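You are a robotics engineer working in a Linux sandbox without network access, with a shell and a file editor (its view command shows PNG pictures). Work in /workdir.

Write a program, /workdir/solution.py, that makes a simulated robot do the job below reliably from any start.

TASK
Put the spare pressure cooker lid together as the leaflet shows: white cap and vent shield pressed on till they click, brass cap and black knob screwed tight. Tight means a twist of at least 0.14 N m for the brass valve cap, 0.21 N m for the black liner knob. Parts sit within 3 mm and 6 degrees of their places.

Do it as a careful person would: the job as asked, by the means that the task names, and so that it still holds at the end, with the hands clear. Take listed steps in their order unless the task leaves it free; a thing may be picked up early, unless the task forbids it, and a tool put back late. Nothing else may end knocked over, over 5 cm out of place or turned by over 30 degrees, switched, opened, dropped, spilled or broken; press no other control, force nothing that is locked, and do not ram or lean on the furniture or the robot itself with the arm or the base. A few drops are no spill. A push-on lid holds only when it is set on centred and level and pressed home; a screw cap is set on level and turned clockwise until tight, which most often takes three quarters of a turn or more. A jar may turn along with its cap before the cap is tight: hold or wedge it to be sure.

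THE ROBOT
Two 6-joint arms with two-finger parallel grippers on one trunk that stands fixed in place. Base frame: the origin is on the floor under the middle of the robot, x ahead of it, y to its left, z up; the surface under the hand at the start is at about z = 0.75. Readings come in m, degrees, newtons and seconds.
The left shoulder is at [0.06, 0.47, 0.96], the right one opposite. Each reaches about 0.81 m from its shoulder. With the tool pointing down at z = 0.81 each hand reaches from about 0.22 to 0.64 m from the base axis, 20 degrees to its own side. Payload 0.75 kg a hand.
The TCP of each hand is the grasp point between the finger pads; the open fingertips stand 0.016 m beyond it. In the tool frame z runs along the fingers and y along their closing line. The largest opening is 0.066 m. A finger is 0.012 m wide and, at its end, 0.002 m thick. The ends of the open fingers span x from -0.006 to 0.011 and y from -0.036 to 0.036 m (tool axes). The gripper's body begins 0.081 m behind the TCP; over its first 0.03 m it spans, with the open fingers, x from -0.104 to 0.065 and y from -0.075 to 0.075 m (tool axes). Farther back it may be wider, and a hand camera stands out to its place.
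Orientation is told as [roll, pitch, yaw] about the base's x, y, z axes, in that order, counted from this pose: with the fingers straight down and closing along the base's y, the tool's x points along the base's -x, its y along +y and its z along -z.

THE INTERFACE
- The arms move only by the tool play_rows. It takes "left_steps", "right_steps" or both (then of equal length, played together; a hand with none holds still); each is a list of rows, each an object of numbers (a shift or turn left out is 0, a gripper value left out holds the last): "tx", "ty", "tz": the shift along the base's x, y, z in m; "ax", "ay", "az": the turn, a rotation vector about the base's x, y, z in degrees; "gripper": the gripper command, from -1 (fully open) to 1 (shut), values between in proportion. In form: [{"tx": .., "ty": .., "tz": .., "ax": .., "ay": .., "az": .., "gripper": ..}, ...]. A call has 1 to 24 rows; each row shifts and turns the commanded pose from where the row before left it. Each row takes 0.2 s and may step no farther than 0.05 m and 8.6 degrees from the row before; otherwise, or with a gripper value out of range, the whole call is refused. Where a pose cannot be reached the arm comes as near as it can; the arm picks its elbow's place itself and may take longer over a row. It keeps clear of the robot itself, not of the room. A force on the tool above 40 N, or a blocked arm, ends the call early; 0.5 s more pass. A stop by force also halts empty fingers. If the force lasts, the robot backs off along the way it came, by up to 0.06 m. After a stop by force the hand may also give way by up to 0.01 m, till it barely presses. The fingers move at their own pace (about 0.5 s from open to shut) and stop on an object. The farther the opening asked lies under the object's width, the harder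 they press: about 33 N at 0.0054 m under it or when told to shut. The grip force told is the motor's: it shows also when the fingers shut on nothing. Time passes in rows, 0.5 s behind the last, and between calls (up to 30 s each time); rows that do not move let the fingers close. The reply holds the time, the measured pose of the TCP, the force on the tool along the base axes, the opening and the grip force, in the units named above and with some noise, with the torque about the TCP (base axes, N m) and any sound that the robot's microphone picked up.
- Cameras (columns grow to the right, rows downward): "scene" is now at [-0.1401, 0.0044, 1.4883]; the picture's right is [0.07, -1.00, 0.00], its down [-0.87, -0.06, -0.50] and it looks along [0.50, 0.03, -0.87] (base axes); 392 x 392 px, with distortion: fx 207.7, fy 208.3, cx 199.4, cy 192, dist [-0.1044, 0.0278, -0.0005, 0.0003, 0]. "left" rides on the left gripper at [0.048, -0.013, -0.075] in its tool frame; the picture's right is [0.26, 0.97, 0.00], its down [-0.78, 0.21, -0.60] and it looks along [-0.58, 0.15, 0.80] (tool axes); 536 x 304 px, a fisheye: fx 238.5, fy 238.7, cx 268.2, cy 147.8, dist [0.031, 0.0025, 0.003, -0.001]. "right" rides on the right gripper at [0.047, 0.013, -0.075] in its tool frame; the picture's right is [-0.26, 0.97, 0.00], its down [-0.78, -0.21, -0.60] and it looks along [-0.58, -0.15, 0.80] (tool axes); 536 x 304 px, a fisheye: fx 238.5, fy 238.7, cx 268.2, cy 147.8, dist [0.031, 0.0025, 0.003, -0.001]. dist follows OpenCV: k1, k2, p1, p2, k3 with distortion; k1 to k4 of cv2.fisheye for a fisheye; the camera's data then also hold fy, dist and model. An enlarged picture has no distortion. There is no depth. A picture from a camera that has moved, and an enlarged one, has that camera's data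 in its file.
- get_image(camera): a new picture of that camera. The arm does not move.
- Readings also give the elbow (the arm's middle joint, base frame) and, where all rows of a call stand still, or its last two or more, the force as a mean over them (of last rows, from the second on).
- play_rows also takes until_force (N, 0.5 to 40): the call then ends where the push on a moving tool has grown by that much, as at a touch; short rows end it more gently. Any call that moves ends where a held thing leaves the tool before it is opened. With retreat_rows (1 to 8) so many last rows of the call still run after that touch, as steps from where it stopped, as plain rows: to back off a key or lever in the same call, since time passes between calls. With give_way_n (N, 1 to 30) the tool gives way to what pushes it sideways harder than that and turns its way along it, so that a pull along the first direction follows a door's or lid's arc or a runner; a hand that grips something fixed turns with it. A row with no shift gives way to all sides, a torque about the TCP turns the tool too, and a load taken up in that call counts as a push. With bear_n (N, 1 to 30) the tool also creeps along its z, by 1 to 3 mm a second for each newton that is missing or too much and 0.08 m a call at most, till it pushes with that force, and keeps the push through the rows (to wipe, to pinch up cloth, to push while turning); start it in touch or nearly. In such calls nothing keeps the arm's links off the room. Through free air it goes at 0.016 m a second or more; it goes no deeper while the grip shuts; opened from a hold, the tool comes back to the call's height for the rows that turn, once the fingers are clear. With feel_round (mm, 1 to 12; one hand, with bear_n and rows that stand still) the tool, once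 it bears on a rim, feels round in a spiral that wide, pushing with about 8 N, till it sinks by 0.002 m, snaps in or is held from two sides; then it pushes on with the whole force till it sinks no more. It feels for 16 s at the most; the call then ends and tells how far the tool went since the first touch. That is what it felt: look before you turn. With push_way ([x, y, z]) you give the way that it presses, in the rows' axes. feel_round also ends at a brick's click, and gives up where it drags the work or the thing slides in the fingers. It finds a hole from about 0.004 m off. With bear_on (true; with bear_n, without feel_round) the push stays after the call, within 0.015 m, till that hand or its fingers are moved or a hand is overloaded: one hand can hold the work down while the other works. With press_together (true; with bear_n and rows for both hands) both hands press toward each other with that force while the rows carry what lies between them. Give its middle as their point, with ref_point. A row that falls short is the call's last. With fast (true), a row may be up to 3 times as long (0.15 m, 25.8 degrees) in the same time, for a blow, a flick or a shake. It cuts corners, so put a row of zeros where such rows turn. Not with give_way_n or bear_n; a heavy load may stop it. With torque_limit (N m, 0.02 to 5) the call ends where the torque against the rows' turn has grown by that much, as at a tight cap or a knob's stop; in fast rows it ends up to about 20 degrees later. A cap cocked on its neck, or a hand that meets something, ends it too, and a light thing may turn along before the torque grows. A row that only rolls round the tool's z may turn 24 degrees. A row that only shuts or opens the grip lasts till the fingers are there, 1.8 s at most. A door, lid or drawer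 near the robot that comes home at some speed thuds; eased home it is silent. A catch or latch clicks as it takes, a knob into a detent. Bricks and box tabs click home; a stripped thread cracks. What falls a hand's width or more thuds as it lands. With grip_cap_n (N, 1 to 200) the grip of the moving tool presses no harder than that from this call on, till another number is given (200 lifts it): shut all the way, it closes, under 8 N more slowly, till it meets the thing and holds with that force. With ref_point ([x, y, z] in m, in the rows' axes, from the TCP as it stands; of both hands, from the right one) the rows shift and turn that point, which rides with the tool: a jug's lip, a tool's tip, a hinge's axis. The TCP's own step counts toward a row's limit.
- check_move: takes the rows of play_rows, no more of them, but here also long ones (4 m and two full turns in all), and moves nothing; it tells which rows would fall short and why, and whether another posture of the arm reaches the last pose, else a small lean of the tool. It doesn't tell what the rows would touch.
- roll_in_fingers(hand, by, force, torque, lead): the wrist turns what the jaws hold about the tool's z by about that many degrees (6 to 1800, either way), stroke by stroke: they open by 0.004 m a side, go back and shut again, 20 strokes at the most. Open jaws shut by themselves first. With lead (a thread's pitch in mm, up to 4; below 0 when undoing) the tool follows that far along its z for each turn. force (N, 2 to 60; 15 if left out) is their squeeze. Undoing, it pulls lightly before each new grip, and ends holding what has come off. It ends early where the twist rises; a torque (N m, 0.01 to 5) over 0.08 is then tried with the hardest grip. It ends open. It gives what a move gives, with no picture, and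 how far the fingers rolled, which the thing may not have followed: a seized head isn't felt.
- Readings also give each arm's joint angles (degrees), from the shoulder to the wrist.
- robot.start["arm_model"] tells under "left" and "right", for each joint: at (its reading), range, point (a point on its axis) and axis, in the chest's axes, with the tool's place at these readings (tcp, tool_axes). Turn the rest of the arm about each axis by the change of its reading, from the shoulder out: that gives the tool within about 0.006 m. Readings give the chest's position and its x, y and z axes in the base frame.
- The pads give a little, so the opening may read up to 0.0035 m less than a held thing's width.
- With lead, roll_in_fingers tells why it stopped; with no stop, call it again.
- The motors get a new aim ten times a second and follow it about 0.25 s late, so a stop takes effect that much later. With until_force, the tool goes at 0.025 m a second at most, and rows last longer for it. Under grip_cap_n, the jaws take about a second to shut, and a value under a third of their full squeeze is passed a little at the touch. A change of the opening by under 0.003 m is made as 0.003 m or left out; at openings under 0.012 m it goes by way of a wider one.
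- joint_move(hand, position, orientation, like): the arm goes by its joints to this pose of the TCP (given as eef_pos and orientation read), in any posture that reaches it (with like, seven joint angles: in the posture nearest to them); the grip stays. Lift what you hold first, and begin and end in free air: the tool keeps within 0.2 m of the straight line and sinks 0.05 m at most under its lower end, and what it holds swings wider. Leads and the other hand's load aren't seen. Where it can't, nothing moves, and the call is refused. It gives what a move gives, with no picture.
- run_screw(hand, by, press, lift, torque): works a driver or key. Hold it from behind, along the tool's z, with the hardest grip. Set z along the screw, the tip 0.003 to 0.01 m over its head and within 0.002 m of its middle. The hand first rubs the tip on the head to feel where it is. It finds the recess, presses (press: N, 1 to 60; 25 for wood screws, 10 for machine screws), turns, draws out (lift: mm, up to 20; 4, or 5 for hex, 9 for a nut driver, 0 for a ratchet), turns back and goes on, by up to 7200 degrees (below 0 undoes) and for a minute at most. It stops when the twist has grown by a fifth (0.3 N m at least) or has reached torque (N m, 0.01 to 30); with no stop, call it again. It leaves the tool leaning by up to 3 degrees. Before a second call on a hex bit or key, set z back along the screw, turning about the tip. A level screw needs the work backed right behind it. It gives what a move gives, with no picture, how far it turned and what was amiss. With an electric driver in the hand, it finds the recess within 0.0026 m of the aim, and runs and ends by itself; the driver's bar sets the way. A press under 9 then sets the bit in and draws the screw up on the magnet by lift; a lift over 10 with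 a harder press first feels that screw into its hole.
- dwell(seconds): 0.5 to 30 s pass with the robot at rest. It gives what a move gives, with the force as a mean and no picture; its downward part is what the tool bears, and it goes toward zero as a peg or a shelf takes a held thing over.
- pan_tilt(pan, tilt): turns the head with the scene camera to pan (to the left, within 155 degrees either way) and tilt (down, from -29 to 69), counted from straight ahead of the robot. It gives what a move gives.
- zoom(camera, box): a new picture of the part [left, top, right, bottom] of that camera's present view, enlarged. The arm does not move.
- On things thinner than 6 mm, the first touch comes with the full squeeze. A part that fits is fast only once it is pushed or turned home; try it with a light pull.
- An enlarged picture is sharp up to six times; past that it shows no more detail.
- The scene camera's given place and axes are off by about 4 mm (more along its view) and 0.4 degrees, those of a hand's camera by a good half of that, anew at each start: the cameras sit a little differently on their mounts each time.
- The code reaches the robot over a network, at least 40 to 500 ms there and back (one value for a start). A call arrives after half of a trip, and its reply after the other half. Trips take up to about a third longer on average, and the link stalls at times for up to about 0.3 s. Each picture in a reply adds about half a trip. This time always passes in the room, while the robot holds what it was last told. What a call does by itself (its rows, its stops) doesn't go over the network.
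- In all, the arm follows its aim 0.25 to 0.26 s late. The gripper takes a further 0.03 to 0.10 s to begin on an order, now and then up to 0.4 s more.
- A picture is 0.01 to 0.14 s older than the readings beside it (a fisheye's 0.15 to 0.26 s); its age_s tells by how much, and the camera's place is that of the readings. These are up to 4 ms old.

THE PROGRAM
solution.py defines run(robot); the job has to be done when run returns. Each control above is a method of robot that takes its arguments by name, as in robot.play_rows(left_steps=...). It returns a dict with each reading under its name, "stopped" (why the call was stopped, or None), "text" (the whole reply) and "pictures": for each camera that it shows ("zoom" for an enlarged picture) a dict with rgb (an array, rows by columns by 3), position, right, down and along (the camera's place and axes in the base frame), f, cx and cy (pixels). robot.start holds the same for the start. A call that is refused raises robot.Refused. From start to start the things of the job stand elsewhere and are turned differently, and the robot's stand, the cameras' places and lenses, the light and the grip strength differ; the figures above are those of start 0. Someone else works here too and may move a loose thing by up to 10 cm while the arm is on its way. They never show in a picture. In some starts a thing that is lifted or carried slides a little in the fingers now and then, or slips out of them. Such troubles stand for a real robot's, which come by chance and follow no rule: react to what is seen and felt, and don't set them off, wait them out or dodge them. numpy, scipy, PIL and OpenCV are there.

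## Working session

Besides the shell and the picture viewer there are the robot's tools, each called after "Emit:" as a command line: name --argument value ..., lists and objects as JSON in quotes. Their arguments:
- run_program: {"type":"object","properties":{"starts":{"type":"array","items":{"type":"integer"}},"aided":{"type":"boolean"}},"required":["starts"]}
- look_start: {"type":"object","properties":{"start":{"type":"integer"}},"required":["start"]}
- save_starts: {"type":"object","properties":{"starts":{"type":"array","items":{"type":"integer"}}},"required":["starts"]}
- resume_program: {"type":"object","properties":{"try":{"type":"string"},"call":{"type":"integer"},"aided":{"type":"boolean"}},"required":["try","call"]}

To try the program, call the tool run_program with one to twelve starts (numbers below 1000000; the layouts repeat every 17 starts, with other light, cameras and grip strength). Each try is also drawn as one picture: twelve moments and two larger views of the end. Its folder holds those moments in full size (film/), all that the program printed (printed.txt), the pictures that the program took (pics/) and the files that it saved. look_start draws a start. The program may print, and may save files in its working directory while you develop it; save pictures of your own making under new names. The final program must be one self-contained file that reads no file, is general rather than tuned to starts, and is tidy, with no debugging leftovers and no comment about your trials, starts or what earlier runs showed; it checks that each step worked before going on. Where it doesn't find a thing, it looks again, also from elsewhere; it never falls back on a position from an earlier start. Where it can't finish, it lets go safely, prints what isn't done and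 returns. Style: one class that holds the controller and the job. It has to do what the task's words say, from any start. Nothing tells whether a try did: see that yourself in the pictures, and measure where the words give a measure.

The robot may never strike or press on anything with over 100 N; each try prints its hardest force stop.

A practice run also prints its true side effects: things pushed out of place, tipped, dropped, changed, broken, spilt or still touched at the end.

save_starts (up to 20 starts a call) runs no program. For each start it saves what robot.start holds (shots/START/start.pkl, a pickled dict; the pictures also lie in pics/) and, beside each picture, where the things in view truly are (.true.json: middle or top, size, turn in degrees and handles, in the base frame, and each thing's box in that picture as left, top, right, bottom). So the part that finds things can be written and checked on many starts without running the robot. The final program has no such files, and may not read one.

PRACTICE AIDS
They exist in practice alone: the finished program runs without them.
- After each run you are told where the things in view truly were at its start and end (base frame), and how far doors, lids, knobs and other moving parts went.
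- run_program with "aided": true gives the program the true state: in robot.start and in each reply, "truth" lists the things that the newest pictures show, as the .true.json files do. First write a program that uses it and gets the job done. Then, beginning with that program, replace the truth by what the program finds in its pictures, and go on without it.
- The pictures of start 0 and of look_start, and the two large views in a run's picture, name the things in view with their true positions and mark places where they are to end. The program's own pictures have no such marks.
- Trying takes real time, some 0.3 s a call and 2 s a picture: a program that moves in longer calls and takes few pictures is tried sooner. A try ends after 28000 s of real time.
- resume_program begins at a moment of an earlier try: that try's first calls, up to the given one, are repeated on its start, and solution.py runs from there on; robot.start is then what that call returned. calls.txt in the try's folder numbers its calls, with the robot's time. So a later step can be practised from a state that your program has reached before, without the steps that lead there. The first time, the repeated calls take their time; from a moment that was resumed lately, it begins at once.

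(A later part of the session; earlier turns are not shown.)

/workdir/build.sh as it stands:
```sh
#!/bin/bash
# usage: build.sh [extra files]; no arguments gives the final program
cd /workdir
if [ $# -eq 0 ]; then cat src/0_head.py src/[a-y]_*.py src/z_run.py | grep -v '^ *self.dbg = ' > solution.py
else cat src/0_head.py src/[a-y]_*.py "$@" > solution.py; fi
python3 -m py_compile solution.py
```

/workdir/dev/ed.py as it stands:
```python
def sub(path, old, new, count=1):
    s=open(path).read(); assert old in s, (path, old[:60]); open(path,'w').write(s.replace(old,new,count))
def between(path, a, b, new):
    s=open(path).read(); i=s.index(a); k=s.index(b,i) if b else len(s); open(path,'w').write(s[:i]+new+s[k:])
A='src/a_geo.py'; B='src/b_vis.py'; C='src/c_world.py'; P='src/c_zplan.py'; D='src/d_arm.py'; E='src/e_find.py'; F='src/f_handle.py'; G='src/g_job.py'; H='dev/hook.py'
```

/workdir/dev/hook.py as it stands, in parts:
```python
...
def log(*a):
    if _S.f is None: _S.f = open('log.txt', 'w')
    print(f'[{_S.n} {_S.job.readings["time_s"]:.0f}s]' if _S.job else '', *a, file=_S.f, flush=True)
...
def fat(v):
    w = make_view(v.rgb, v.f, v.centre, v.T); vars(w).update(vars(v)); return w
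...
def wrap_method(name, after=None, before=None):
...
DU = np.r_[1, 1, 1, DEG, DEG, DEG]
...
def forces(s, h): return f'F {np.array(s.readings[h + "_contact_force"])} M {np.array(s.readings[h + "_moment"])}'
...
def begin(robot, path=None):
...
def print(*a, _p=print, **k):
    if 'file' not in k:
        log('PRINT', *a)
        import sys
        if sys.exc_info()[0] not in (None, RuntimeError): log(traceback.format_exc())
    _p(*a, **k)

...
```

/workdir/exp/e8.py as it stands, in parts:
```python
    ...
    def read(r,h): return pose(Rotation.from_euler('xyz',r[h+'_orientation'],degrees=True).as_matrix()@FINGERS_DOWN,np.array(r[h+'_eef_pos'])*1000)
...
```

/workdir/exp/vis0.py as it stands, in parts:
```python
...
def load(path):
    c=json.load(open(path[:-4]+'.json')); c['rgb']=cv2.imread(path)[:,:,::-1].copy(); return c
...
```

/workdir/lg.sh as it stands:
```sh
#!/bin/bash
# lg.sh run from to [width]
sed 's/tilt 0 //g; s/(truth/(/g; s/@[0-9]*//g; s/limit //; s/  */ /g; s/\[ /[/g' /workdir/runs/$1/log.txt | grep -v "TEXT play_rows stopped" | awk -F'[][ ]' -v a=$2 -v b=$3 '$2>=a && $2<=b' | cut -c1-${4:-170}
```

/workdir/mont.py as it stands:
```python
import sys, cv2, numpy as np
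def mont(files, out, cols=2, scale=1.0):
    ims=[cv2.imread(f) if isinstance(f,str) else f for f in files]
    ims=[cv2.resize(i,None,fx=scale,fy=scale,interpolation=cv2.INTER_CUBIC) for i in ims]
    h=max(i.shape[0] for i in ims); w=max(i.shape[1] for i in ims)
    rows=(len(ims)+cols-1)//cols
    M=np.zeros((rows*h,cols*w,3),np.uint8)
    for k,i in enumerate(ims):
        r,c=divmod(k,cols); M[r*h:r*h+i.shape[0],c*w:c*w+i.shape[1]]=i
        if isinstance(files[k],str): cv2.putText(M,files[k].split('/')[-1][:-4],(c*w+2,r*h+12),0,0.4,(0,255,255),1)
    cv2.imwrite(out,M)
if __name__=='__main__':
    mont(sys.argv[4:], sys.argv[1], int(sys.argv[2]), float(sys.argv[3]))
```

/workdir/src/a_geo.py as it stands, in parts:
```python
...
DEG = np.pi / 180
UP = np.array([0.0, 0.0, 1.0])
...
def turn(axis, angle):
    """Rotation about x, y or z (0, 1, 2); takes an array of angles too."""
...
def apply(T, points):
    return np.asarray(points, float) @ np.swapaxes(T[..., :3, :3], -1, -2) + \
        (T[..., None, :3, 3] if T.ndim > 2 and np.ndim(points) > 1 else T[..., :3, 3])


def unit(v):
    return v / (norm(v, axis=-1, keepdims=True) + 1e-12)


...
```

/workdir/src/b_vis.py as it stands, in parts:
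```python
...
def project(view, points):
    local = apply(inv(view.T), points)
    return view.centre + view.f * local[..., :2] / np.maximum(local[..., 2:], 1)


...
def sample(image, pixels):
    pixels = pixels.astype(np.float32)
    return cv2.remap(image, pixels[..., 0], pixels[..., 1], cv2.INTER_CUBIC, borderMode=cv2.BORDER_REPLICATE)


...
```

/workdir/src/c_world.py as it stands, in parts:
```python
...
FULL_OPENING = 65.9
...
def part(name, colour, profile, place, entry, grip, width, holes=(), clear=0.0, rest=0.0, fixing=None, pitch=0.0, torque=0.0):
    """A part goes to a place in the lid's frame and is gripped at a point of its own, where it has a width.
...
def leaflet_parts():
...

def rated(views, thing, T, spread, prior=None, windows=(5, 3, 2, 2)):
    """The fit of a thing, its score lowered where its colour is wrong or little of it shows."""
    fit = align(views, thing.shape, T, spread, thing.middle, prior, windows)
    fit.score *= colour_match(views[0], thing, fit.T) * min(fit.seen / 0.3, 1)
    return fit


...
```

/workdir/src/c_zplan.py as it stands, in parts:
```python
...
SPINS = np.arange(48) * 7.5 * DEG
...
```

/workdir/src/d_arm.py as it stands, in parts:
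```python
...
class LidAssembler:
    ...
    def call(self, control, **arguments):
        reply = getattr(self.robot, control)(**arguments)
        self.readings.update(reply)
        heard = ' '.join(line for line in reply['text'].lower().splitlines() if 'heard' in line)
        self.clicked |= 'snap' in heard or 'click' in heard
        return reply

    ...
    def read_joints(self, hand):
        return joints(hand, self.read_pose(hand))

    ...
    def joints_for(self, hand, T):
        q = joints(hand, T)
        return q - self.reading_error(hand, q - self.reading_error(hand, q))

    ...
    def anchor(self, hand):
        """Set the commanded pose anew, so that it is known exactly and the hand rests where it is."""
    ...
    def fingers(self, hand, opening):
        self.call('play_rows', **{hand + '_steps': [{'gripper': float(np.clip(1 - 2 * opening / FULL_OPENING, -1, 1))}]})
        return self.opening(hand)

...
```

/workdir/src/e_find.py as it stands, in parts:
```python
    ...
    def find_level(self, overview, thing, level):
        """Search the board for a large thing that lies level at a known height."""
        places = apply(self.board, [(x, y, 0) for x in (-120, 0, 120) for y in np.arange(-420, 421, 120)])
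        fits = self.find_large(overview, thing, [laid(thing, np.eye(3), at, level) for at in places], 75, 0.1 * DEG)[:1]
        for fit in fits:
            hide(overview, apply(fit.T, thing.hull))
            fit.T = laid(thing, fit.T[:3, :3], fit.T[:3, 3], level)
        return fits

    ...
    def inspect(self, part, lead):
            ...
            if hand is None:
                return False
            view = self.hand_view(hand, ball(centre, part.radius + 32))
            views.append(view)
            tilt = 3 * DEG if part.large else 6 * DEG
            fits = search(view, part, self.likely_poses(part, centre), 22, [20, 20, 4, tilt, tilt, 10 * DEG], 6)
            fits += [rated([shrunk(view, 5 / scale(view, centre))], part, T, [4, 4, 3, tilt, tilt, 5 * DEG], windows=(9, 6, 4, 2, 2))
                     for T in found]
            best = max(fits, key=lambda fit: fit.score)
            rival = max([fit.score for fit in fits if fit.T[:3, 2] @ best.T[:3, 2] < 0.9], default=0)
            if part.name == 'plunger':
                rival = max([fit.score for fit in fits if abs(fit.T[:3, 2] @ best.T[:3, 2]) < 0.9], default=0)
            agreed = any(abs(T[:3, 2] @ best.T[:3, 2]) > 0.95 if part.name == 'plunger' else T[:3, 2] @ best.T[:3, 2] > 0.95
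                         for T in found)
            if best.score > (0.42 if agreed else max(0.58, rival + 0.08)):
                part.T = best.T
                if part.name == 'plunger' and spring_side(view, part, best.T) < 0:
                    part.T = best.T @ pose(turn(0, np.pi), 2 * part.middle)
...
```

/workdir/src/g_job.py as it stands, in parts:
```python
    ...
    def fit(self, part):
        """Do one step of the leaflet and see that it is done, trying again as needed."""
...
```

```bash
cd /workdir && ./lg.sh 039_start109 150 182 220; echo; ./lg.sh 039_start116 715 790 180; cat dev/hook.py | head -120
```

```text
[150 315s] held 0.25 [-0.08 -0.01 0.16 0.06 -0.04 0.33]
[151 319s] settle 0x [0.24 -0.2 -0.18 0.17 -0.18 0.15]
[152 321s] lower to 0.0 push 0 -> 1.5 [0.3 0.3 1.5 -0.1 -0. 0.2] F [-0.1 -0.4 7.6] M [-0.24 0.09 0. ]
[153 322s] lower to -2.0 push 0 -> 1.4 [1. 0.5 1.4 0.2 -0. -0.6] F [-1.3 -3.5 10.4] M [-0.06 0.17 -0.08]
[154 324s] fingers 36.5 -> 36.4 F 0.1
[154 324s] released ( [255. -178. 760.] tilt 90 yaw -91.0 )
[158 335s] board [567.8 -167.1 761.8] lean 0.0 az 144 yaw 0.0
[158 335s] inspect white cap True [256.3 -174.8 760.9] lean 90.2 ( [255. -178. 760.] tilt 90 yaw -91.0 )
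[158 335s] PLAN white cap right last pitch 55 q pick [42. 39. 99. 25. 71. 29.] put [11. 42. 88. 74. 50. -116.] [570. -212.6 817.9] lean 0.1 az 23 yaw 75.3
[159 338s] fingers 36.5 -> 36.4 F 0.1
[163 346s] loose 0.62 [1.94 -0.32 -0.51 -0. -0.18 -0.02]
[165 349s] loose 0.62 [0.38 -0.01 -0.09 0. 0.13 -0.01]
[173 362s] settle 8x [-0.56 -1.7 -2.36 0.13 0.43 0.51]
[182 378s] settle 8x [4.3 -3.54 -0.93 0.33 0.43 -0.37]
[182 378s] PRINT white cap: the fingers do not get round the white cap
[182 378s] RECOVER

[720 1215s] settle 8x [1.18 -0.07 0.4 0.02 -0.04 0.02]
[721 1216s] lower to 26.0 push 0 -> 28.2 [-0.1 0.9 28.2 0.1 -0.1 0.2] F [-7.2 -7.2 -0.5] M [0.1 -0.08 0.05]
[722 1217s] lower to 23.5 push 0 -> 26.8 [0.5 0.6 26.8 0.2 0. 0.3] F [-8. -7.8 -0.4] M [0.17 -0.16 0.05]
[723 1219s] lower to 21.0 push 0 -> 27.0 [1.7 1.5 27. 0.5 -0.2 -0. ] F [0.6 0.5 5. ] M [-0.14 0.25 -0.06]
[725 1220s] held 0.68 [0.01 -0.05 -0.03 -0.01 0.01 0.03]
[726 1220s] lidfit 0.08 [-0.09 0.06 -0.01 0. -0. -0.01]
[734 1232s] settle 8x [1.19 0.57 0.44 0.01 -0.06 -0.06]
[735 1233s] lower to 26.0 push 0 -> 27.9 [1.2 1.1 27.9 0.3 -0.5 -0.3] F [-10.5 -9.9 -0.8] M [0.23 -0.06 0.03]
[736 1234s] lower to 23.5 push 0 -> 27.2 [1.8 1.8 27.2 0.2 -0.4 -0.3] F [-10.8 -10.7 -0.6] M [0.11 -0.15 0.06]
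[737 1236s] lower to 21.0 push 0 -> 26.7 [3.1 2.7 26.7 0.4 -0.8 -0.2] F [2.2 2.2 4.3] M [0.06 0.07 -0.04]
[739 1237s] held 0.69 [-0.06 -0.03 -0.04 0.01 2.23 -0.07]
[740 1237s] lidfit 0.13 [-0.07 0.01 -0.01 0. -0. 0. ]
[744 1243s] settle 4x [0.06 -0.23 -0.01 0.02 0.25 -0.16]
[745 1245s] lower to 26.0 push 0 -> 27.4 [-0.2 -0.8 27.4 0.1 -0. -0.1] F [2.8 2.9 -0.1] M [-0.14 0.18 -0.09]
[746 1246s] lower to 23.5 push 0 -> 26.9 [0.3 -0.6 26.9 0.2 -0.1 -0.1] F [-5.1 -4. 2.2] M [-0.07 0.07 -0.06]
[747 1248s] lower to 21.0 push 0 -> 26.8 [1.4 0.7 26.8 0.4 -0.5 -0.1] F [2.6 4.9 6.8] M [-0.1 0.31 -0.1 ]
[749 1249s] held 0.69 [-0.02 -0.02 -0.05 -0.03 0.68 -0.01]
[750 1249s] lidfit 0.13 [0.16 -0.01 0.01 0. 0. 0. ]
[758 1261s] settle 8x [-0.66 0.16 -1.74 -0.28 0.17 0.31]
[759 1262s] lower to 26.0 push 0 -> 27.0 [0.3 0.3 27. 0. -0. -0. ] F [-8.7 -9.2 -1.4] M [0.12 -0.19 0.08]
[760 1264s] lower to 23.5 push 0 -> 27.1 [1.5 1.3 27.1 0.4 -0.4 0.1] F [2.8 3.1 5.3] M [-0.11 0.26 -0.07]
[761 1265s] lower to 21.0 push 0 -> 27.1 [1.8 1.7 27.1 0.4 -0.5 0.1] F [-3.5 -3.2 4. ] M [-0.02 0.04 -0.02]
[762 1266s] PRINT liner plate: the liner plate does not go into its seat
[762 1266s] RECOVER
[768 1276s] held 0.64 [0.08 -0. -0.06 0.04 0.1 0.04]
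[774 1285s] settle 5x [-0.05 0.53 -0.02 0. 0.09 -0.18]
[775 1286s] lower to 0.0 push 0 -> 1.5 [0.9 -0. 1.5 0.1 -0.4 -0.2] F [-1.7 -1.3 3.4] M [-0.27 0.38 -0.26]
[776 1288s] lower to -2.0 push 0 -> 1.0 [0.9 0.1 1. -0. -0.4 -0. ] F [-4.8 -2. 4.4] M [0.13 0.13 0.01]
[777 1289s] fingers 42.2 -> 41.9 F 0.1
[777 1289s] released ( [514. -319. 771.] yaw -150.0 )
[781 1298s] inspect liner plate True [511.3 -314.8 771.8] lean 0.4 ( [514. -319. 771.] yaw -150.0 )
[781 1298s] PLAN liner plate right last pitch 25 q pick [30. 37. 93. -33. 51. 104.] put [46. 49. 62. -19. 51. 45.] [527.3 -66.4 806.2] lean 0.7 az 105 yaw 2.6
[784 1304s] lidfit 0.66 [-2.89 0.62 -0.35 0.51 0.12 0.46]
[785 1306s] fingers 42.2 -> 41.9 F 0.1
[788 1310s] loose 0.68 [-0.37 0.74 -0.06 0.5 0.38 0.03]
[790 1313s] loose 0.62 [0.06 0.11 -0.07 0.1 0.03 -0.04]


# ---- development hooks
import pickle, time, traceback
np.set_printoptions(precision=2, suppress=True, linewidth=200)
_LOG = []; _S = SimpleNamespace(job=None, n=0, truth={}, f=None, data=[], t0=time.time())
def log(*a):
    if _S.f is None: _S.f = open('log.txt', 'w')
    print(f'[{_S.n} {_S.job.readings["time_s"]:.0f}s]' if _S.job else '', *a, file=_S.f, flush=True)
def slim(v): return SimpleNamespace(**{k: x for k, x in vars(v).items() if k not in ('gx', 'gy', 'smooth', 'maps')})
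def fat(v):
    w = make_view(v.rgb, v.f, v.centre, v.T); vars(w).update(vars(v)); return w
def dump(name, obj): pickle.dump(obj, open(name + '.pkl', 'wb'))
def overlay(view, items, z=1):
    im = cv2.resize(view.rgb[:, :, ::-1], None, fx=z, fy=z, interpolation=cv2.INTER_CUBIC).copy()
    for c in cv2.findContours(view.hidden.copy(), cv2.RETR_LIST, cv2.CHAIN_APPROX_SIMPLE)[0]: cv2.polylines(im, [(c * z).astype(np.int32)], True, (255, 160, 0), 1)
    for (shape, T), col in zip(items, [(255, 0, 255), (0, 255, 255), (255, 255, 0), (0, 0, 255)] * 9):
        uv = traced(view, shape, T, 5 / z / scale(view, T[:3, 3]))[1]
        for u in uv[in_picture(view, uv)]: cv2.circle(im, tuple(np.round(((u + .5) * z - .5) * 8).astype(int)), 7, col, -1, cv2.LINE_AA, 3)
    return im
def snap(tag, view, items, text=''):
    im = overlay(view, items); cv2.putText(im, f'{_S.n} {tag} {text}', (3, 14), 0, .5, (0, 0, 0), 3); cv2.putText(im, f'{_S.n} {tag} {text}', (3, 14), 0, .5, (0, 255, 255), 1)
    cv2.imwrite(f'v{_S.n:04d}_{tag}.jpg', im)
def desc(T): return f'{np.round(T[:3, 3], 1)} lean {lean(T) / DEG:.1f} az {np.arctan2(T[1, 2], T[0, 2]) / DEG:.0f} yaw {np.arctan2(T[1, 0], T[0, 0]) / DEG:.1f}'
def wrap_method(name, after=None, before=None):
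    old = getattr(LidAssembler, name, None)
    if old is None: return
    def new(self, *a, **k):
        _S.job = self
        if before: before(self, *a, **k)
        r = old(self, *a, **k)
        if after: after(self, r, *a, **k)
        return r
    setattr(LidAssembler, name, new)
def _call(self, r, control, **k):
    _S.n += 1
    for t in r.get('truth') or []: _S.truth[t['name']] = dict(t, n=_S.n)
    if r.get('stopped'): log('STOPPED', control, r['stopped'])
    known = ('time_s', 'left_', 'right_', 'chest', 'head pan', 'truth')
    extra = [l for l in r['text'].splitlines() if l.strip() and not l.startswith(known) and 'joints allow' not in l]
    if extra and control not in ('zoom', 'get_image'): log('TEXT', control, ' | '.join(extra)[:400])
wrap_method('call', _call)
TN=dict(zip(['red float','white cap','plunger','brass cap','vent shield','sealing ring','liner plate','black knob'],['red float','white float cap','safety valve plunger','brass valve cap','vent shield','blue sealing ring','aluminum liner plate','black liner knob']))
DU = np.r_[1, 1, 1, DEG, DEG, DEG]
def truth_pose(name):
    t = _S.truth[TN.get(name, name)]; return np.array(t['centre']) * 1000, t
def tr(name):
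    if TN.get(name, name) not in _S.truth: return ''
    c, t = truth_pose(name); return f'(truth {c} tilt {t["tilt"]} yaw {t["yaw"]} @{t["n"]})'
def _view(s, r, *a, **k): _S.view = r
wrap_method('hand_view', _view)
wrap_method('sight_lid', lambda s, r, view, doubt: log('lid', round(r.score, 2), desc(r.T)) if r.score < .5 else 0)
wrap_method('calibrate_mount', lambda s, r, h: log('mount', h, r) if not r else 0)
wrap_method('calibrate', lambda s, r: log('calib', desc(s.lid), tr('spare cooker lid'), *[s.arms[h].errors / DEG for h in HANDS], s.gains))
wrap_method('find_small', lambda s, r, wanted, *a: log('leads', [(p.name, [(round(float(f.score), 2), apply(f.T, p.middle).round()) for f in p.leads[:2]]) for p in wanted]))
wrap_method('inspect', lambda s, r, p, lead: (log('inspect', p.name, r, *((apply(p.T, p.middle).round(1), f'lean {lean(p.T)/DEG:.1f}') if r else ()), tr(p.name)), snap('insp', _S.view, [(p.shape, p.T if r else lead)], p.name)))
def _plan(s, r, p, **k):
    if r is None: return log('PLAN none', p.name)
    h, g, T, last = r.hand, r.grasp, r.goal, r.last
    log('PLAN', p.name, h, 'last' if last else 'stage', f'pitch {np.arctan2(np.hypot(*g[:2, 2]), -g[2, 2]) / DEG * -np.sign(g[2, 0]):.0f}', 'q pick', (joints(h, p.T @ g) / DEG).round(), 'put', (joints(h, T @ g) / DEG).round(), desc(T))
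wrap_method('plan', _plan)
def _pre(s, *a, **k): _S.old = SimpleNamespace(lid=s.lid, grasp=s.held.grasp if s.held else None)
wrap_method('settle', lambda s, r, h, *a, **k: log(f' settle {_S.n - _S.n0}x', r / DU), lambda s, *a, **k: setattr(_S, 'n0', _S.n))
wrap_method('fingers', lambda s, r, h, o: log(f' fingers {o:.1f} -> {r:.1f} F {s.readings[h + "_grip_force"]}'))
def forces(s, h): return f'F {np.array(s.readings[h + "_contact_force"])} M {np.array(s.readings[h + "_moment"])}'
def _lower(s, r, T, depth, force=0):
    h = s.held.hand; log(f' lower to {depth:.1f} push {force:.0f} -> {r:.1f}', (difference(s.true_pose(h) @ inv(s.held.grasp), T) / DU).round(1), forces(s, h))
wrap_method('lower', _lower)

def save(j, tag=''):
    dump(f'state{_S.n}{tag}', ({k: v for k, v in vars(j).items() if k not in ('robot', 'maps', 'readings', 'bare_heights', 'dbg')}, _S.n, _S.truth))
def begin(robot, path=None):
    if path is None:
        j = LidAssembler(robot); _S.job = j
        for t in robot.start.get('truth') or []: _S.truth[t['name']] = dict(t, n=0)
        return j
    j = LidAssembler.__new__(LidAssembler); _S.job = j
    state, _S.n, _S.truth = pickle.load(open(path, 'rb')); vars(j).update(state)
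    for p, q in zip(j.parts, leaflet_parts()):
        vars(p).update({k: v for k, v in vars(q).items() if k not in vars(p) or k not in ('T', 'fitted', 'fastened', 'leads', 'failed_grasps', 'turned')})
    vars(j).setdefault('clicked', False); vars(j).setdefault('bad_stages', []); vars(j).setdefault('lid_lost', False); vars(j).setdefault('lid_home', j.lid[:3, 3])
    j.robot, j.readings = robot, dict(robot.start); j.bare_heights = workstation(j.board); j.map_heights(without=j.held.part if j.held else None)
    return j

def _hop(s, r, p, h):
    v, fit, pts, off = s.dbg; log(f'SITS {p.name} {r:.1f} score {fit.score:.2f} col {colour_match(v, p, fit.T):.2f}', (off / DU).round(1), tr(p.name), tr('spare cooker lid')); snap('sits', v, [(pts, fit.T)], f'{r:.1f} {fit.score:.2f}')
wrap_method('height_over_place', _hop)
wrap_method('tighten', lambda s, r, p, a, push: log('TIGHTEN', r, np.array(s.dbg), tr('spare cooker lid')))
wrap_method('refit_board', lambda s, r, v, p: log(' board', desc(s.board)))
wrap_method('twist', lambda s, r, p, a, push: log(f'TWIST {a / DEG:.0f} {r} push {push} total {p.turned / DEG:.0f}', forces(s, s.held.hand), 'q', (s.read_joints(s.held.hand) / DEG).round(), tr(p.name), tr('spare cooker lid')))
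wrap_method('fit', lambda s, r, p: (log('FITTED', p.name, f'real {time.time() - _S.t0:.0f}'), save(s)))
wrap_method('recover', None, lambda s: log('RECOVER'))
def print(*a, _p=print, **k):
    if 'file' not in k:
        log('PRINT', *a)
        import sys
        if sys.exc_info()[0] not in (None, RuntimeError): log(traceback.format_exc())
    _p(*a, **k)

def snaps(tag, views, items, text=''):
    ims = [overlay(v, items) for v in views]; h = max(len(i) for i in ims)
    im = np.hstack([cv2.resize(i, (h, h)) for i in ims])
    for c, w in (((0, 0, 0), 3), ((0, 255, 255), 1)): cv2.putText(im, f'{_S.n} {tag} {text}', (3, 34), 0, .6, c, w)
    cv2.imwrite(f'v{_S.n:04d}_{tag}.jpg', im)
def wrap_always(name, after):
    old = getattr(LidAssembler, name)
    def new(s, *a, **k):
        was = SimpleNamespace(lid=s.lid, grasp=s.held.grasp if s.held else None, T={p.name: p.T for p in s.parts}); s.dbg = None
        try: return old(s, *a, **k)
        finally:
            if s.dbg is not None: after(s, was, s.dbg[0], s.dbg[1], *a, **k)
    setattr(LidAssembler, name, new)
wrap_always('refit_loose', lambda s, was, vs, f, h, p: (log(f' loose {f.score:.2f}', difference(f.T, was.T[p.name], p.middle) / DU), snaps('loose', vs, [(p.shape, f.T)], f'{p.name} {f.score:.2f}')))
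wrap_always('refit_held', lambda s, was, vs, f: (log(f' held {f.score:.2f}', difference(inv(s.held.grasp), inv(was.grasp), apply(was.grasp, PAD)) / DU), snaps('held', vs, [(s.held.part.shape, f.T)], f'{f.score:.2f}')))
wrap_always('refit_lid', lambda s, was, vs, f, *a, **k: (log(f' lidfit {f.score:.2f}', difference(f.T, was.lid) / DU), snaps('lid', vs, [(s.dbg[2], f.T)], f'{f.score:.2f}')))
wrap_method('grip', lambda s, r, p, h, g: log(' gripped', tr('spare cooker lid')) if p.turned else 0)
wrap_method('survey', lambda s, r, *a: (log('SURVEYED', f'real {time.time() - _S.t0:.0f}'), save(s)))
wrap_method('sweep', lambda s, r, *a: log('SWEPT', r), lambda s, p, st: log('SWEEP', p.name))
wrap_method('open_fingers', lambda s, r: log(' released', *[tr(p.name) for p in s.parts if p is _S.part]) if not _S.part.turned else 0, lambda s: setattr(_S, 'part', s.held.part))
```

```bash
cd /workdir && ./lg.sh 039_start116 680 721 180; echo; ./lg.sh 039_start116 790 830 180; python3 mont.py tmp/m.jpg 4 0.6 runs/039_start103/v0456_loose.jpg runs/039_start103/v0458_loose.jpg runs/039_start103/v0475_loose.jpg runs/039_start103/v0492_loose.jpg runs/039_start103/v0498_held.jpg $(ls runs/039_start116/v07[0-2]*_lid.jpg | head -3)
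```

```text
[684 1167s] settle 7x [0.26 0.21 -0.12 -0.16 0.06 -0.32]
[685 1168s] lower to 26.0 push 0 -> 28.6 [0. -0.3 28.6 0.2 -0. -0.2] F [-6.3 -6.6 0.4] M [0. 0.11 -0.06]
[686 1170s] lower to 23.5 push 0 -> 24.5 [-0.2 0.1 24.5 -0. 0.3 -0.1] F [-11.3 -11.1 -1. ] M [0.14 -0.15 0.05]
[687 1171s] lower to 21.0 push 0 -> 23.6 [0.8 0.7 23.6 0.3 0.1 -0. ] F [-3.1 -3. 0.2] M [0.18 -0.04 -0.01]
[688 1172s] lower to 18.5 push 0 -> 18.7 [0. 0.2 18.7 0.1 0.2 0.2] F [1.5 1.4 -1.4] M [-0.04 -0.06 0. ]
[689 1174s] lower to 16.0 push 0 -> 18.0 [-0.1 0.5 18. 0.1 0.3 0.2] F [-2.5 -2.2 0.6] M [-0.1 -0.01 0.03]
[690 1175s] lower to 13.5 push 0 -> 17.0 [0.8 0.7 17. 0.4 0.1 0. ] F [-1.8 -1. 0.1] M [0.01 0. 0.03]
[691 1176s] lower to 11.0 push 0 -> 14.9 [0.7 0.6 14.9 0.2 0.1 0.1] F [-0.1 -0.1 1.7] M [-0.19 0.06 -0.02]
[692 1178s] lower to 8.5 push 0 -> 9.3 [0.1 0.3 9.3 0.2 0.1 -0.1] F [-3.3 -1.6 0.5] M [-0.02 -0.04 -0.04]
[693 1179s] lower to 6.0 push 0 -> 7.4 [0.1 0.5 7.4 0.2 0.3 -0.2] F [4.6 2.8 -0.2] M [-0.22 0.13 -0.1 ]
[694 1181s] lower to 3.5 push 0 -> 5.2 [1.2 0.2 5.2 0.1 -0.1 -0.4] F [1.2 1.4 1.6] M [-0.09 0.2 -0.1 ]
[695 1182s] lower to 1.0 push 0 -> 4.5 [1.2 0.5 4.5 0.1 -0.1 -0.4] F [-7.8 -7.9 1.5] M [0.11 -0.03 0. ]
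[696 1183s] lower to -1.5 push 0 -> 4.3 [1.3 0.8 4.3 0.3 -0.1 -0.5] F [1.3 3.2 7.8] M [-0.15 0.31 -0.13]
[698 1186s] held 0.49 [0.69 0.33 4.34 -0.34 -0. -0.51]
[699 1186s] lidfit 0.58 [0.25 -0.56 0.12 -0.02 -0.01 0.01]
[705 1196s] settle 5x [-0.29 0.16 0.44 -0.03 0.11 0.19]
[706 1197s] lower to 26.0 push 0 -> 28.1 [0.7 0.2 28.1 0.1 -0.4 -0.4] F [12.8 11. -2.7] M [-0.1 0.22 -0.06]
[707 1198s] lower to 23.5 push 0 -> 25.5 [-0.8 0.3 25.5 -0. -0. -0.3] F [-6.4 -6.5 -1.6] M [0.22 -0.12 0.02]
[708 1200s] lower to 21.0 push 0 -> 25.3 [-0.7 1. 25.3 0. -0.1 0.3] F [-5.2 -5.1 3.1] M [-0.13 0.08 -0.03]
[710 1202s] held 0.67 [0.69 -0.31 -0.19 -0.18 3.23 -1.77]
[711 1202s] lidfit 0.16 [-0.04 0.23 -0.01 -0. 0. -0.03]
[720 1215s] settle 8x [1.18 -0.07 0.4 0.02 -0.04 0.02]
[721 1216s] lower to 26.0 push 0 -> 28.2 [-0.1 0.9 28.2 0.1 -0.1 0.2] F [-7.2 -7.2 -0.5] M [0.1 -0.08 0.05]

[790 1313s] loose 0.62 [0.06 0.11 -0.07 0.1 0.03 -0.04]
[791 1314s] settle 1x [0.38 -0.07 1.18 0.07 -0.07 0.14]
[792 1316s] settle 0x [0.11 0.23 0.29 -0.13 -0.11 -0.09]
[793 1317s] fingers 0.0 -> 25.1 F 33.4
[795 1319s] held 0.59 [-1.21 0.05 -0.2 -0.15 -0.12 0.22]
[798 1326s] held 0.74 [0.05 -0. 0.04 0.06 -0.03 0.03]
[799 1326s] lidfit 0.70 [-0.16 -0.69 -0. 0.01 -0. 0.16]
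[803 1331s] settle 4x [0.46 0.3 0.76 -0.18 -0.18 0.05]
[804 1331s] held 0.74 [0. 0. -0. 0. -0. 0.01]
[805 1331s] lidfit 0.73 [0.1 -0.12 0.04 0. 0. 0.03]
[813 1343s] settle 8x [-0.19 0.31 0.2 -0.12 -0.05 0.04]
[814 1344s] lower to 26.0 push 0 -> 26.5 [-0.1 -0.3 26.5 0.1 0.1 0.1] F [-0.5 -0.7 0.9] M [0. 0. -0.04]
[815 1346s] lower to 23.5 push 0 -> 24.8 [0.5 -0.5 24.8 0.1 -0.1 0.1] F [0.2 -0.3 1.9] M [-0.13 0.11 -0.03]
[816 1347s] lower to 21.0 push 0 -> 20.7 [-0.4 0.1 20.7 0.2 0.3 0.2] F [-5.2 -5.3 0.6] M [0.24 -0.11 0.03]
[817 1348s] lower to 18.5 push 0 -> 17.4 [-0.5 -0.3 17.4 0.1 0.4 -0. ] F [-5. -4.4 0.1] M [0.13 -0.13 0.01]
[818 1350s] lower to 16.0 push 0 -> 15.5 [0.3 -0.8 15.5 0. 0.1 0.1] F [-0.7 0.4 0.7] M [-0.06 -0.02 -0.02]
[819 1351s] lower to 13.5 push 0 -> 14.1 [0.2 0.2 14.1 0. 0. 0.1] F [-0.4 -0.6 0.4] M [-0.01 0.01 -0.05]
[820 1352s] lower to 11.0 push 0 -> 11.5 [-0.3 -0.6 11.5 0.1 -0.1 -0.3] F [-3.5 -3.6 -0.3] M [0.22 -0.08 0.02]
[821 1354s] lower to 8.5 push 0 -> 8.1 [-0.7 -0.1 8.1 -0.2 0.1 -0.1] F [-9.1 -10.1 -0.9] M [0.01 0.05 -0.04]
[822 1355s] lower to 6.0 push 0 -> 6.5 [-0.1 0.7 6.5 -0.1 -0.1 -0.2] F [-1. -1.5 0.1] M [-0.17 0.17 -0.07]
[823 1357s] lower to 3.5 push 0 -> 4.9 [0.2 0.2 4.9 0.1 0. -0.1] F [1.4 2.2 1.1] M [-0.06 0.08 -0.02]
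[824 1358s] lower to 1.0 push 0 -> 1.4 [0.3 0. 1.4 0. -0. -0. ] F [-2.1 -2.9 -1.1] M [0.11 -0.1 0.07]
[825 1359s] lower to -1.5 push 0 -> 0.5 [0.4 0.1 0.5 0.2 -0.1 -0.2] F [-2.9 -1.5 3.6] M [-0.13 0.25 -0.1 ]
[826 1360s] fingers 42.2 -> 42.2 F 0.1
[826 1360s] released ( [530. -71. 815.] yaw -88.0 )
[829 1366s] lidfit 0.60 [-0.42 -0.7 0.15 -0.53 -0.21 -0.27]
[829 1366s] SITS liner plate -0.3 score 0.73 col 1.00 [0.4 0.4 -0.3 0.3 0.4 -0.1] ( [530. -71. 815.] yaw -88.0 ) ( [530. -71. 797.] yaw -88.0 )
[829 1366s] FITTED liner plate real 2132
```

View /workdir/tmp/m.jpg

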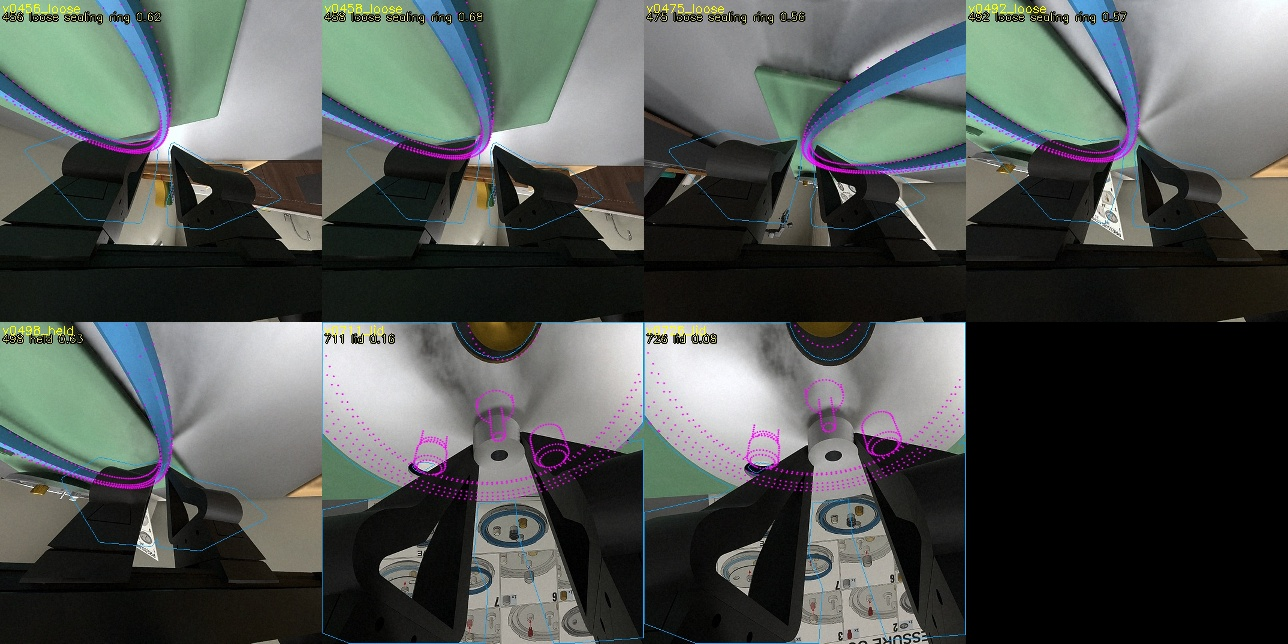

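```bash
cd /workdir && ls runs/039_start109 | grep -v '^v0\|^v1' ; sed -n '156,200p' runs/039_start109/calls.txt | tr '\n' ';'; echo; grep -h "settle 8x" runs/03[5-9]*/log.txt | sed 's/.*8x//' | tr -d '[]' | awk '{e=sqrt($1*$1+$2*$2+0.36*$3*$3); b=(e<0.7?"<0.7":e<1?"<1":e<1.5?"<1.5":e<2.5?"<2.5":">2.5"); n[b]++} END{for(k in n) print k,n[k]}'; grep -h "settle" runs/03[5-9]*/log.txt | wc -l; grep "settle 8x" runs/03[5-9]*/log.txt | awk -F'8x' '{s=$2; gsub(/[][]/,"",s); split(s,a," "); e=sqrt(a[1]^2+a[2]^2+0.36*a[3]^2); if(e>1.8) print}' | cut -c1-150
```

```text
calls.txt
film
film.png
log.txt
pics
printed.txt
solution.py
state134.pkl
state224.pkl
state255.pkl
state399.pkl
state447.pkl
state510.pkl
state566.pkl
state825.pkl
state95.pkl
156 332.0 s play_rows;157 335.0 s play_rows;158 335.3 s zoom;159 337.6 s play_rows;160 343.3 s play_rows;161 345.3 s play_rows;162 346.3 s joint_move;163 346.7 s zoom;164 349.3 s play_rows;165 349.5 s zoom;166 351.3 s play_rows;167 352.9 s play_rows;168 354.4 s play_rows;169 356.0 s play_rows;170 357.7 s play_rows;171 359.3 s play_rows;172 360.9 s play_rows;173 362.5 s play_rows;174 365.1 s play_rows;175 366.8 s play_rows;176 368.4 s play_rows;177 370.0 s play_rows;178 371.6 s play_rows;179 373.2 s play_rows;180 374.9 s play_rows;181 376.5 s play_rows;182 378.1 s play_rows;183 379.1 s joint_move;184 380.1 s joint_move;185 382.5 s play_rows;186 388.2 s play_rows;187 390.2 s play_rows;188 390.5 s zoom;189 393.0 s play_rows;190 398.7 s play_rows;191 400.7 s play_rows;192 401.7 s joint_move;193 402.1 s zoom;194 404.4 s play_rows;195 404.7 s zoom;196 406.5 s play_rows;197 408.7 s play_rows;198 410.3 s play_rows;199 411.5 s play_rows;200 413.7 s play_rows;
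<1 31
<2.5 27
<0.7 30
>2.5 11
<1.5 34
1843
runs/035_start77/log.txt:[181 370s]  settle 8x [-0.07 -2.09 -1.05  0.01 -0.18 -0.36]
runs/035_start87/log.txt:[220 507s]  settle 8x [-1.69  0.43 -1.81 -0.42  0.19  0.33]
runs/035_start87/log.txt:[545 1191s]  settle 8x [-0.75  0.1  -3.2  -0.1   0.05 -0.07]
runs/035_start89/log.txt:[232 480s]  settle 8x [ 0.86  0.93  3.78  0.35 -0.57 -0.02]
runs/035_start89/log.txt:[307 652s]  settle 8x [1.34 2.49 0.44 0.08 0.14 0.24]
runs/035_start94/log.txt:[267 480s]  settle 8x [ 2.38  2.99 -0.66  0.3   0.35  0.57]
runs/035_start98/log.txt:[222 404s]  settle 8x [-0.47  1.57 -1.61  0.3   0.07  0.23]
runs/035_start98/log.txt:[294 502s]  settle 8x [ 1.25  1.19  1.16  0.15 -0.37 -0.07]
runs/039_start100/log.txt:[461 841s]  settle 8x [-1.46  0.04 -2.22  0.37  0.39 -0.2 ]
runs/039_start100/log.txt:[548 980s]  settle 8x [-1.82  0.18 -2.35 -0.21  0.43 -0.13]
runs/039_start102/log.txt:[478 1045s]  settle 8x [ 1.06 -0.83  2.16  0.27 -0.34  0.16]
runs/039_start105/log.txt:[194 387s]  settle 8x [-1.55  0.66 -1.24 -0.08  0.2   0.51]
runs/039_start106/log.txt:[163 324s]  settle 8x [-0.14  0.51 -3.24  0.06  0.16  0.34]
runs/039_start106/log.txt:[178 347s]  settle 8x [ 1.93 -0.64  1.46 -0.22 -0.36  0.37]
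runs/039_start106/log.txt:[605 1167s]  settle 8x [ 1.94 -0.6   1.96 -0.13 -0.27  0.13]
runs/039_start109/log.txt:[173 362s]  settle 8x [-0.56 -1.7  -2.36  0.13  0.43  0.51]
runs/039_start109/log.txt:[182 378s]  settle 8x [ 4.3  -3.54 -0.93  0.33  0.43 -0.37]
runs/039_start113/log.txt:[109 214s]  settle 8x [-1.64  0.9  -0.12  0.35  0.11 -0.11]
runs/039_start114/log.txt:[625 1107s]  settle 8x [ 0.48  0.62  2.74  0.08 -0.09 -0.08]
runs/039_start116/log.txt:[310 552s]  settle 8x [ -4.16  -3.54 -13.44  -0.54   1.37  -0.49]
runs/039_start116/log.txt:[323 570s]  settle 8x [ -3.87  -3.92 -13.94  -1.19   1.55  -0.28]
runs/039_start116/log.txt:[336 587s]  settle 8x [ -2.81  -4.34 -14.15  -0.99   1.33  -0.71]
runs/039_start116/log.txt:[349 606s]  settle 8x [ -4.37  -3.37 -14.59  -0.73   1.52  -0.46]
runs/039_start116/log.txt:[362 626s]  settle 8x [ -9.01  -0.67 -16.9   -1.16   1.82  -0.1 ]
runs/039_start116/log.txt:[375 644s]  settle 8x [-12.33   8.11  -7.7   -0.65   1.11   1.44]
runs/039_start116/log.txt:[402 692s]  settle 8x [-1.27 -2.49 -4.48 -0.57  0.01  0.33]
runs/039_start77/log.txt:[177 360s]  settle 8x [ 0.03 -1.78 -1.5  -0.12  0.14  0.06]
runs/039_start77/log.txt:[574 1123s]  settle 8x [ 1.5   0.05  1.66 -0.26 -0.38 -0.02]
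```

```bash
cd /workdir && ./lg.sh 039_start77 1 1200 170 | grep -n -B14 -A10 "STOPPED.*force\|STOPPED.* N" | head -60
```

```text
70-[151 303s] lower to 0.0 push 0 -> 0.4 [0.1 -0.1 0.4 0.1 -0.2 -0.1] F [-4.2 4.7 1.3] M [-0.11 0. 0.03]
71-[152 304s] fingers 36.5 -> 36.4 F 0.2
72-[152 304s] released ( [568. -16. 823.] yaw 53.0 )
73-[154 307s] lidfit 0.71 [-0.19 0.12 -0.14 0.04 0.19 0.03]
74-[154 307s] SITS white cap 0.2 score 0.75 col 1.00 [-0.1 -0.1 0.2 -0.1 -0.1 0. ] ( [568. -16. 823.] yaw 53.0 ) ( [538. 30. 797.] yaw -90.0 )
75-[154 307s] FITTED white cap real 387
76-[159 323s] board [561.3 37.7 761.9] lean 0.0 az -16 yaw 0.3
77-[159 323s] inspect plunger True [365.6 -180. 756.3] lean 90.0 ( [368. -183. 755.] tilt 90 yaw 87.0 )
78-[159 323s] PLAN plunger right last pitch 60 q pick [58. 28. 121. -61. 30. -66.] put [62. 51. 74. -84. 39. 110.] [482.6 33.4 798.3] lean 0.1 az -152 yaw 15.4
79-[160 326s] fingers 26.0 -> 26.0 F 0.1
80-[165 341s] loose 0.70 [-0.93 1.13 -1.12 -0.03 -0.58 -0.1 ]
81-[167 344s] loose 0.62 [-0.62 0.04 -0.78 -0.04 -0.81 -0.12]
82-[168 346s] settle 1x [0.31 -1.4 0.1 0.03 -0.28 -0.08]
83-[177 360s] settle 8x [0.03 -1.78 -1.5 -0.12 0.14 0.06]
84:[178 362s] STOPPED play_rows stopped in row 1 (right hand): the force on the tool passed its at 40 N (the readings are from after the stop); the commanded pose is now the
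85-[178 362s] TEXT play_rows stops so far: 1, the hardest at 40 N | stopped in row 1 (right hand): the force on the tool passed its at 40 N (the readings are from after the 
86-[178 362s] fingers 0.0 -> 8.8 F 32.6
87-[179 364s] TEXT play_rows stops so far: 1, the hardest at 40 N
88-[180 364s] held 0.72 [2.38 -0.1 -0.06 -0.77 1.54 1.61]
89-[181 370s] TEXT play_rows stops so far: 1, the hardest at 40 N
90-[182 373s] TEXT play_rows stops so far: 1, the hardest at 40 N
91-[183 374s] TEXT joint_move stops so far: 1, the hardest at 40 N
92-[184 374s] held 0.73 [0.19 -0.06 0.47 0.14 -0.74 -0.17]
93-[185 374s] lidfit 0.50 [0.63 -0.19 0.95 -0.31 0.31 -0.39]
94-[186 377s] TEXT play_rows stops so far: 1, the hardest at 40 N
```

```bash
cd /workdir && cat exp/full.py; cp -r src src_bak6; cat > /tmp/e1.py <<'EOF'
exec(open('dev/ed.py').read())
sub(C, '''def rated(views, thing, T, spread''', '''def shows_mouth(view, part, T):
    """Whether the top of a part faces the camera and yet is as dark in its middle as the part's open end would be."""
    if unit(apply(inv(T), view.T[:3, 3]) - part.middle)[2] < 0.25:
        return False
    mouth, circle = part.shape[0].profile[0, 0], turn(2, SPINS)[:, :, 0]
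    middle, edge = (np.median(sample(view.smooth, project(view, apply(
        T, radii[:, None, None] * circle + (part.height - 1.5) * UP))).mean(2))
        for radii in (np.linspace(0.1, 0.85, 12) * mouth, np.linspace(0.6, 2.5, 3) + mouth))
    return middle < 0.78 * edge


def rated(views, thing, T, spread''')
sub(E, '''            best = max(fits, key=lambda fit: fit.score)
            rival''', '''            for fit in fits:
                fit.score *= 0.7 if part.name == 'brass cap' and shows_mouth(view, part, fit.T) else 1
            best = max(fits, key=lambda fit: fit.score)
            rival''')
sub(D, '''        self.call('play_rows', **{hand + '_steps': [{'gripper': float(np.clip(1 - 2 * opening / FULL_OPENING, -1, 1))}]})
''', '''        row = {'gripper': float(np.clip(1 - 2 * opening / FULL_OPENING, -1, 1))}
        for _ in range(3):
            if not self.call('play_rows', **{hand + '_steps': [row]})['stopped']:
                break
            self.anchor(hand)
''')
EOF
python3 /tmp/e1.py
cat > exp/r109.py <<'EOF'
def _nudge(s, r, h, T, *a, **k):
    arm = s.arms[h]; q = s.read_joints(h)
    log('   nudge', (r / DU).round(1), 'want-q', ((s.joints_for(h, T) - q) / DEG).round(2), 'aim-q', ((arm.aim - q) / DEG).round(2), 'way', arm.way, 'bias', (np.where(arm.way > 0, *arm.bias) / DEG).round(2), forces(s, h))
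wrap_method('nudge', _nudge)
def run(robot):
    j = begin(robot, '/workdir/runs/039_start109/state134.pkl')
    j.fit(j.parts[1])
EOF
./build.sh dev/hook.py exp/r109.py; grep -n "pickle.load\|state" exp/*.py | head -5; ls runs | tail -3
```

```text
def run(robot):
    begin(robot).assemble()
exp/e11.py:5:        j.survey(); log('time',time.time()-_S.t0); dump('state',{k:v for k,v in vars(j).items() if k not in ('robot','maps','readings','bare_heights')})
exp/e12.py:2:    j=begin(robot,'/workdir/runs/019_start51/state159.pkl')
exp/e13.py:4:    j=begin(robot,'/workdir/runs/020_start51/state269.pkl')
exp/e14.py:2:    j=begin(robot,'/workdir/runs/020_start51/state231.pkl')
exp/e15.py:2:    j=begin(robot,'/workdir/runs/024_start51/state503.pkl')
039_start116
039_start118
039_start77
```

```bash
cd /workdir/tmp && cat > h2.py <<'EOF'
exec(open('/workdir/dev/off.py').read())
D=pickle.load(open('insp0.pkl','rb'))+pickle.load(open('insp1.pkl','rb'))
P={p.name:p for p in leaflet_parts()}
pp=P['brass cap']
for d in D:
    if d['name']!='brass cap': continue
    v=fat(d['view']); fits=[(s*(0.7 if shows_mouth(v,pp,T) else 1),s,T) for s,T in d['fits']]
    s0,T0=d['fits'][0]
    s,so,T=max(fits,key=lambda f:f[0])
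    rival=max([x for x,_,U in fits if U[:3,2]@T[:3,2]<0.9],default=0)
    if T is not T0 or any(a!=b for a,b,_ in fits): print(d['run'],d['n'],d['tilt'],'old',round(s0,2),'new',round(s,2),'rival',round(rival,2),'flip' if T[:3,2]@T0[:3,2]<0 else '', [round(a/b,1) if b else 0 for a,b,_ in fits])
EOF
python3 h2.py
```

```text
033_start71 66 0 old 0.79 new 0.79 rival 0.61  [np.float64(1.0), np.float64(1.0), np.float64(1.0), np.float64(1.0), np.float64(1.0), np.float64(0.7)]
033_start71 190 0 old 0.79 new 0.79 rival 0.6  [np.float64(1.0), np.float64(1.0), np.float64(1.0), np.float64(1.0), np.float64(1.0), np.float64(0.7)]
033_start82 63 90 old 0.63 new 0.54 rival 0.44 flip [np.float64(0.7), np.float64(1.0), np.float64(1.0), np.float64(1.0), np.float64(1.0), np.float64(1.0)]
035_start100 255 90 old 0.67 new 0.67 rival 0.52  [np.float64(1.0), np.float64(1.0), np.float64(1.0), np.float64(1.0), np.float64(1.0), np.float64(0.7)]
035_start84 202 0 old 0.69 new 0.69 rival 0.52  [np.float64(1.0), np.float64(1.0), np.float64(1.0), np.float64(1.0), np.float64(1.0), np.float64(0.7)]
035_start89 199 0 old 0.74 new 0.74 rival 0.55  [np.float64(1.0), np.float64(1.0), np.float64(1.0), np.float64(1.0), np.float64(1.0), np.float64(0.7)]
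035_start93 72 90 old 0.59 new 0.59 rival 0.41  [np.float64(1.0), np.float64(0.7), np.float64(0.7), np.float64(1.0), np.float64(1.0), np.float64(1.0)]
035_start76 69 90 old 0.63 new 0.63 rival 0.37  [np.float64(1.0), np.float64(0.7), np.float64(1.0), np.float64(1.0), np.float64(1.0), np.float64(0.7)]
035_start76 264 90 old 0.63 new 0.63 rival 0.37  [np.float64(1.0), np.float64(0.7), np.float64(1.0), np.float64(1.0), np.float64(0.7), np.float64(0.7)]
035_start98 262 0 old 0.74 new 0.74 rival 0.56  [np.float64(1.0), np.float64(1.0), np.float64(1.0), np.float64(1.0), np.float64(1.0), np.float64(0.7)]
039_start105 75 0 old 0.75 new 0.75 rival 0.57  [np.float64(1.0), np.float64(1.0), np.float64(1.0), np.float64(1.0), np.float64(1.0), np.float64(0.7)]
039_start105 218 0 old 0.76 new 0.76 rival 0.57  [np.float64(1.0), np.float64(1.0), np.float64(1.0), np.float64(1.0), np.float64(1.0), np.float64(0.7)]
039_start116 67 90 old 0.65 new 0.56 rival 0.45 flip [np.float64(0.7), np.float64(1.0), np.float64(1.0), np.float64(1.0), np.float64(1.0), np.float64(1.0)]
039_start116 280 90 old 0.64 new 0.55 rival 0.45 flip [np.float64(0.7), np.float64(1.0), np.float64(1.0), np.float64(1.0), np.float64(1.0), np.float64(1.0)]
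```

Emit:
resume_program --try "039_start109" --call 134 --aided true

```text
start 109: the program crashed; ended at 2584 s after 1174 calls; force stops 0; side effects: none; picture: runs/040_start109/film.png
truly, at the start (base frame, m): red float middle [0.479, 0.032, 0.774], turned -16.0 degrees; blue sealing ring middle [0.611, 0.181, 0.772], turned 12.0 degrees; aluminum liner plate middle [0.628, -0.392, 0.771], turned -90.0 degrees; white float cap middle [0.345, -0.117, 0.76], turned -115.0 degrees; brass valve cap middle [0.4, -0.506, 0.776], turned 86.0 degrees; vent shield middle [0.353, -0.229, 0.762], turned -165.0 degrees; black liner knob middle [0.406, -0.366, 0.772], turned 168.0 degrees; spare cooker lid middle [0.538, -0.17, 0.797], turned -90.0 degrees; green prep board middle [0.563, -0.17, 0.762], turned -90.0 degrees
truly, at the end (base frame, m): red float middle [0.566, -0.234, 0.811], turned 21.0 degrees; blue sealing ring middle [0.612, 0.181, 0.772], turned 12.0 degrees; aluminum liner plate middle [0.629, -0.392, 0.771], turned -90.0 degrees; white float cap middle [0.267, -0.182, 0.76], turned -91.0 degrees; brass valve cap middle [0.401, -0.506, 0.776], turned 86.0 degrees; vent shield middle [0.353, -0.229, 0.762], turned -165.0 degrees; black liner knob middle [0.439, -0.407, 0.772], turned 173.0 degrees; spare cooker lid middle [0.547, -0.183, 0.797], turned -103.0 degrees; green prep board middle [0.564, -0.17, 0.762], turned -90.0 degrees; tray divider middle [0.373, 0.591, 0.788], turned -90.0 degrees; tray divider middle [0.338, 0.591, 0.788], turned -90.0 degrees; linen tray middle [0.583, 0.591, 0.775], turned -90.0 degrees
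white cap: the fingers do not get round the white cap
white cap: the fingers do not get round the white cap
white cap: no hand can bring the white cap to its place
white cap: no hand can bring the white cap to its place
white cap: no hand can bring the white cap to its place
white cap: no hand can bring the white cap to its place
white cap: no hand can bring the white cap to its place
white cap: no hand can bring the white cap to its place
Traceback (most recent call last):
  File "solution.py", line 2009, in run
    j.fit(j.parts[1])
    ~~~~~^^^^^^^^^^^^
  File "solution.py", line 1914, in new
    r = old(self, *a, **k)
  File "solution.py", line 1848, in fit
    raise RuntimeError(f'the {part.name} could not be fitted')
RuntimeError: the white cap could not be fitted
```

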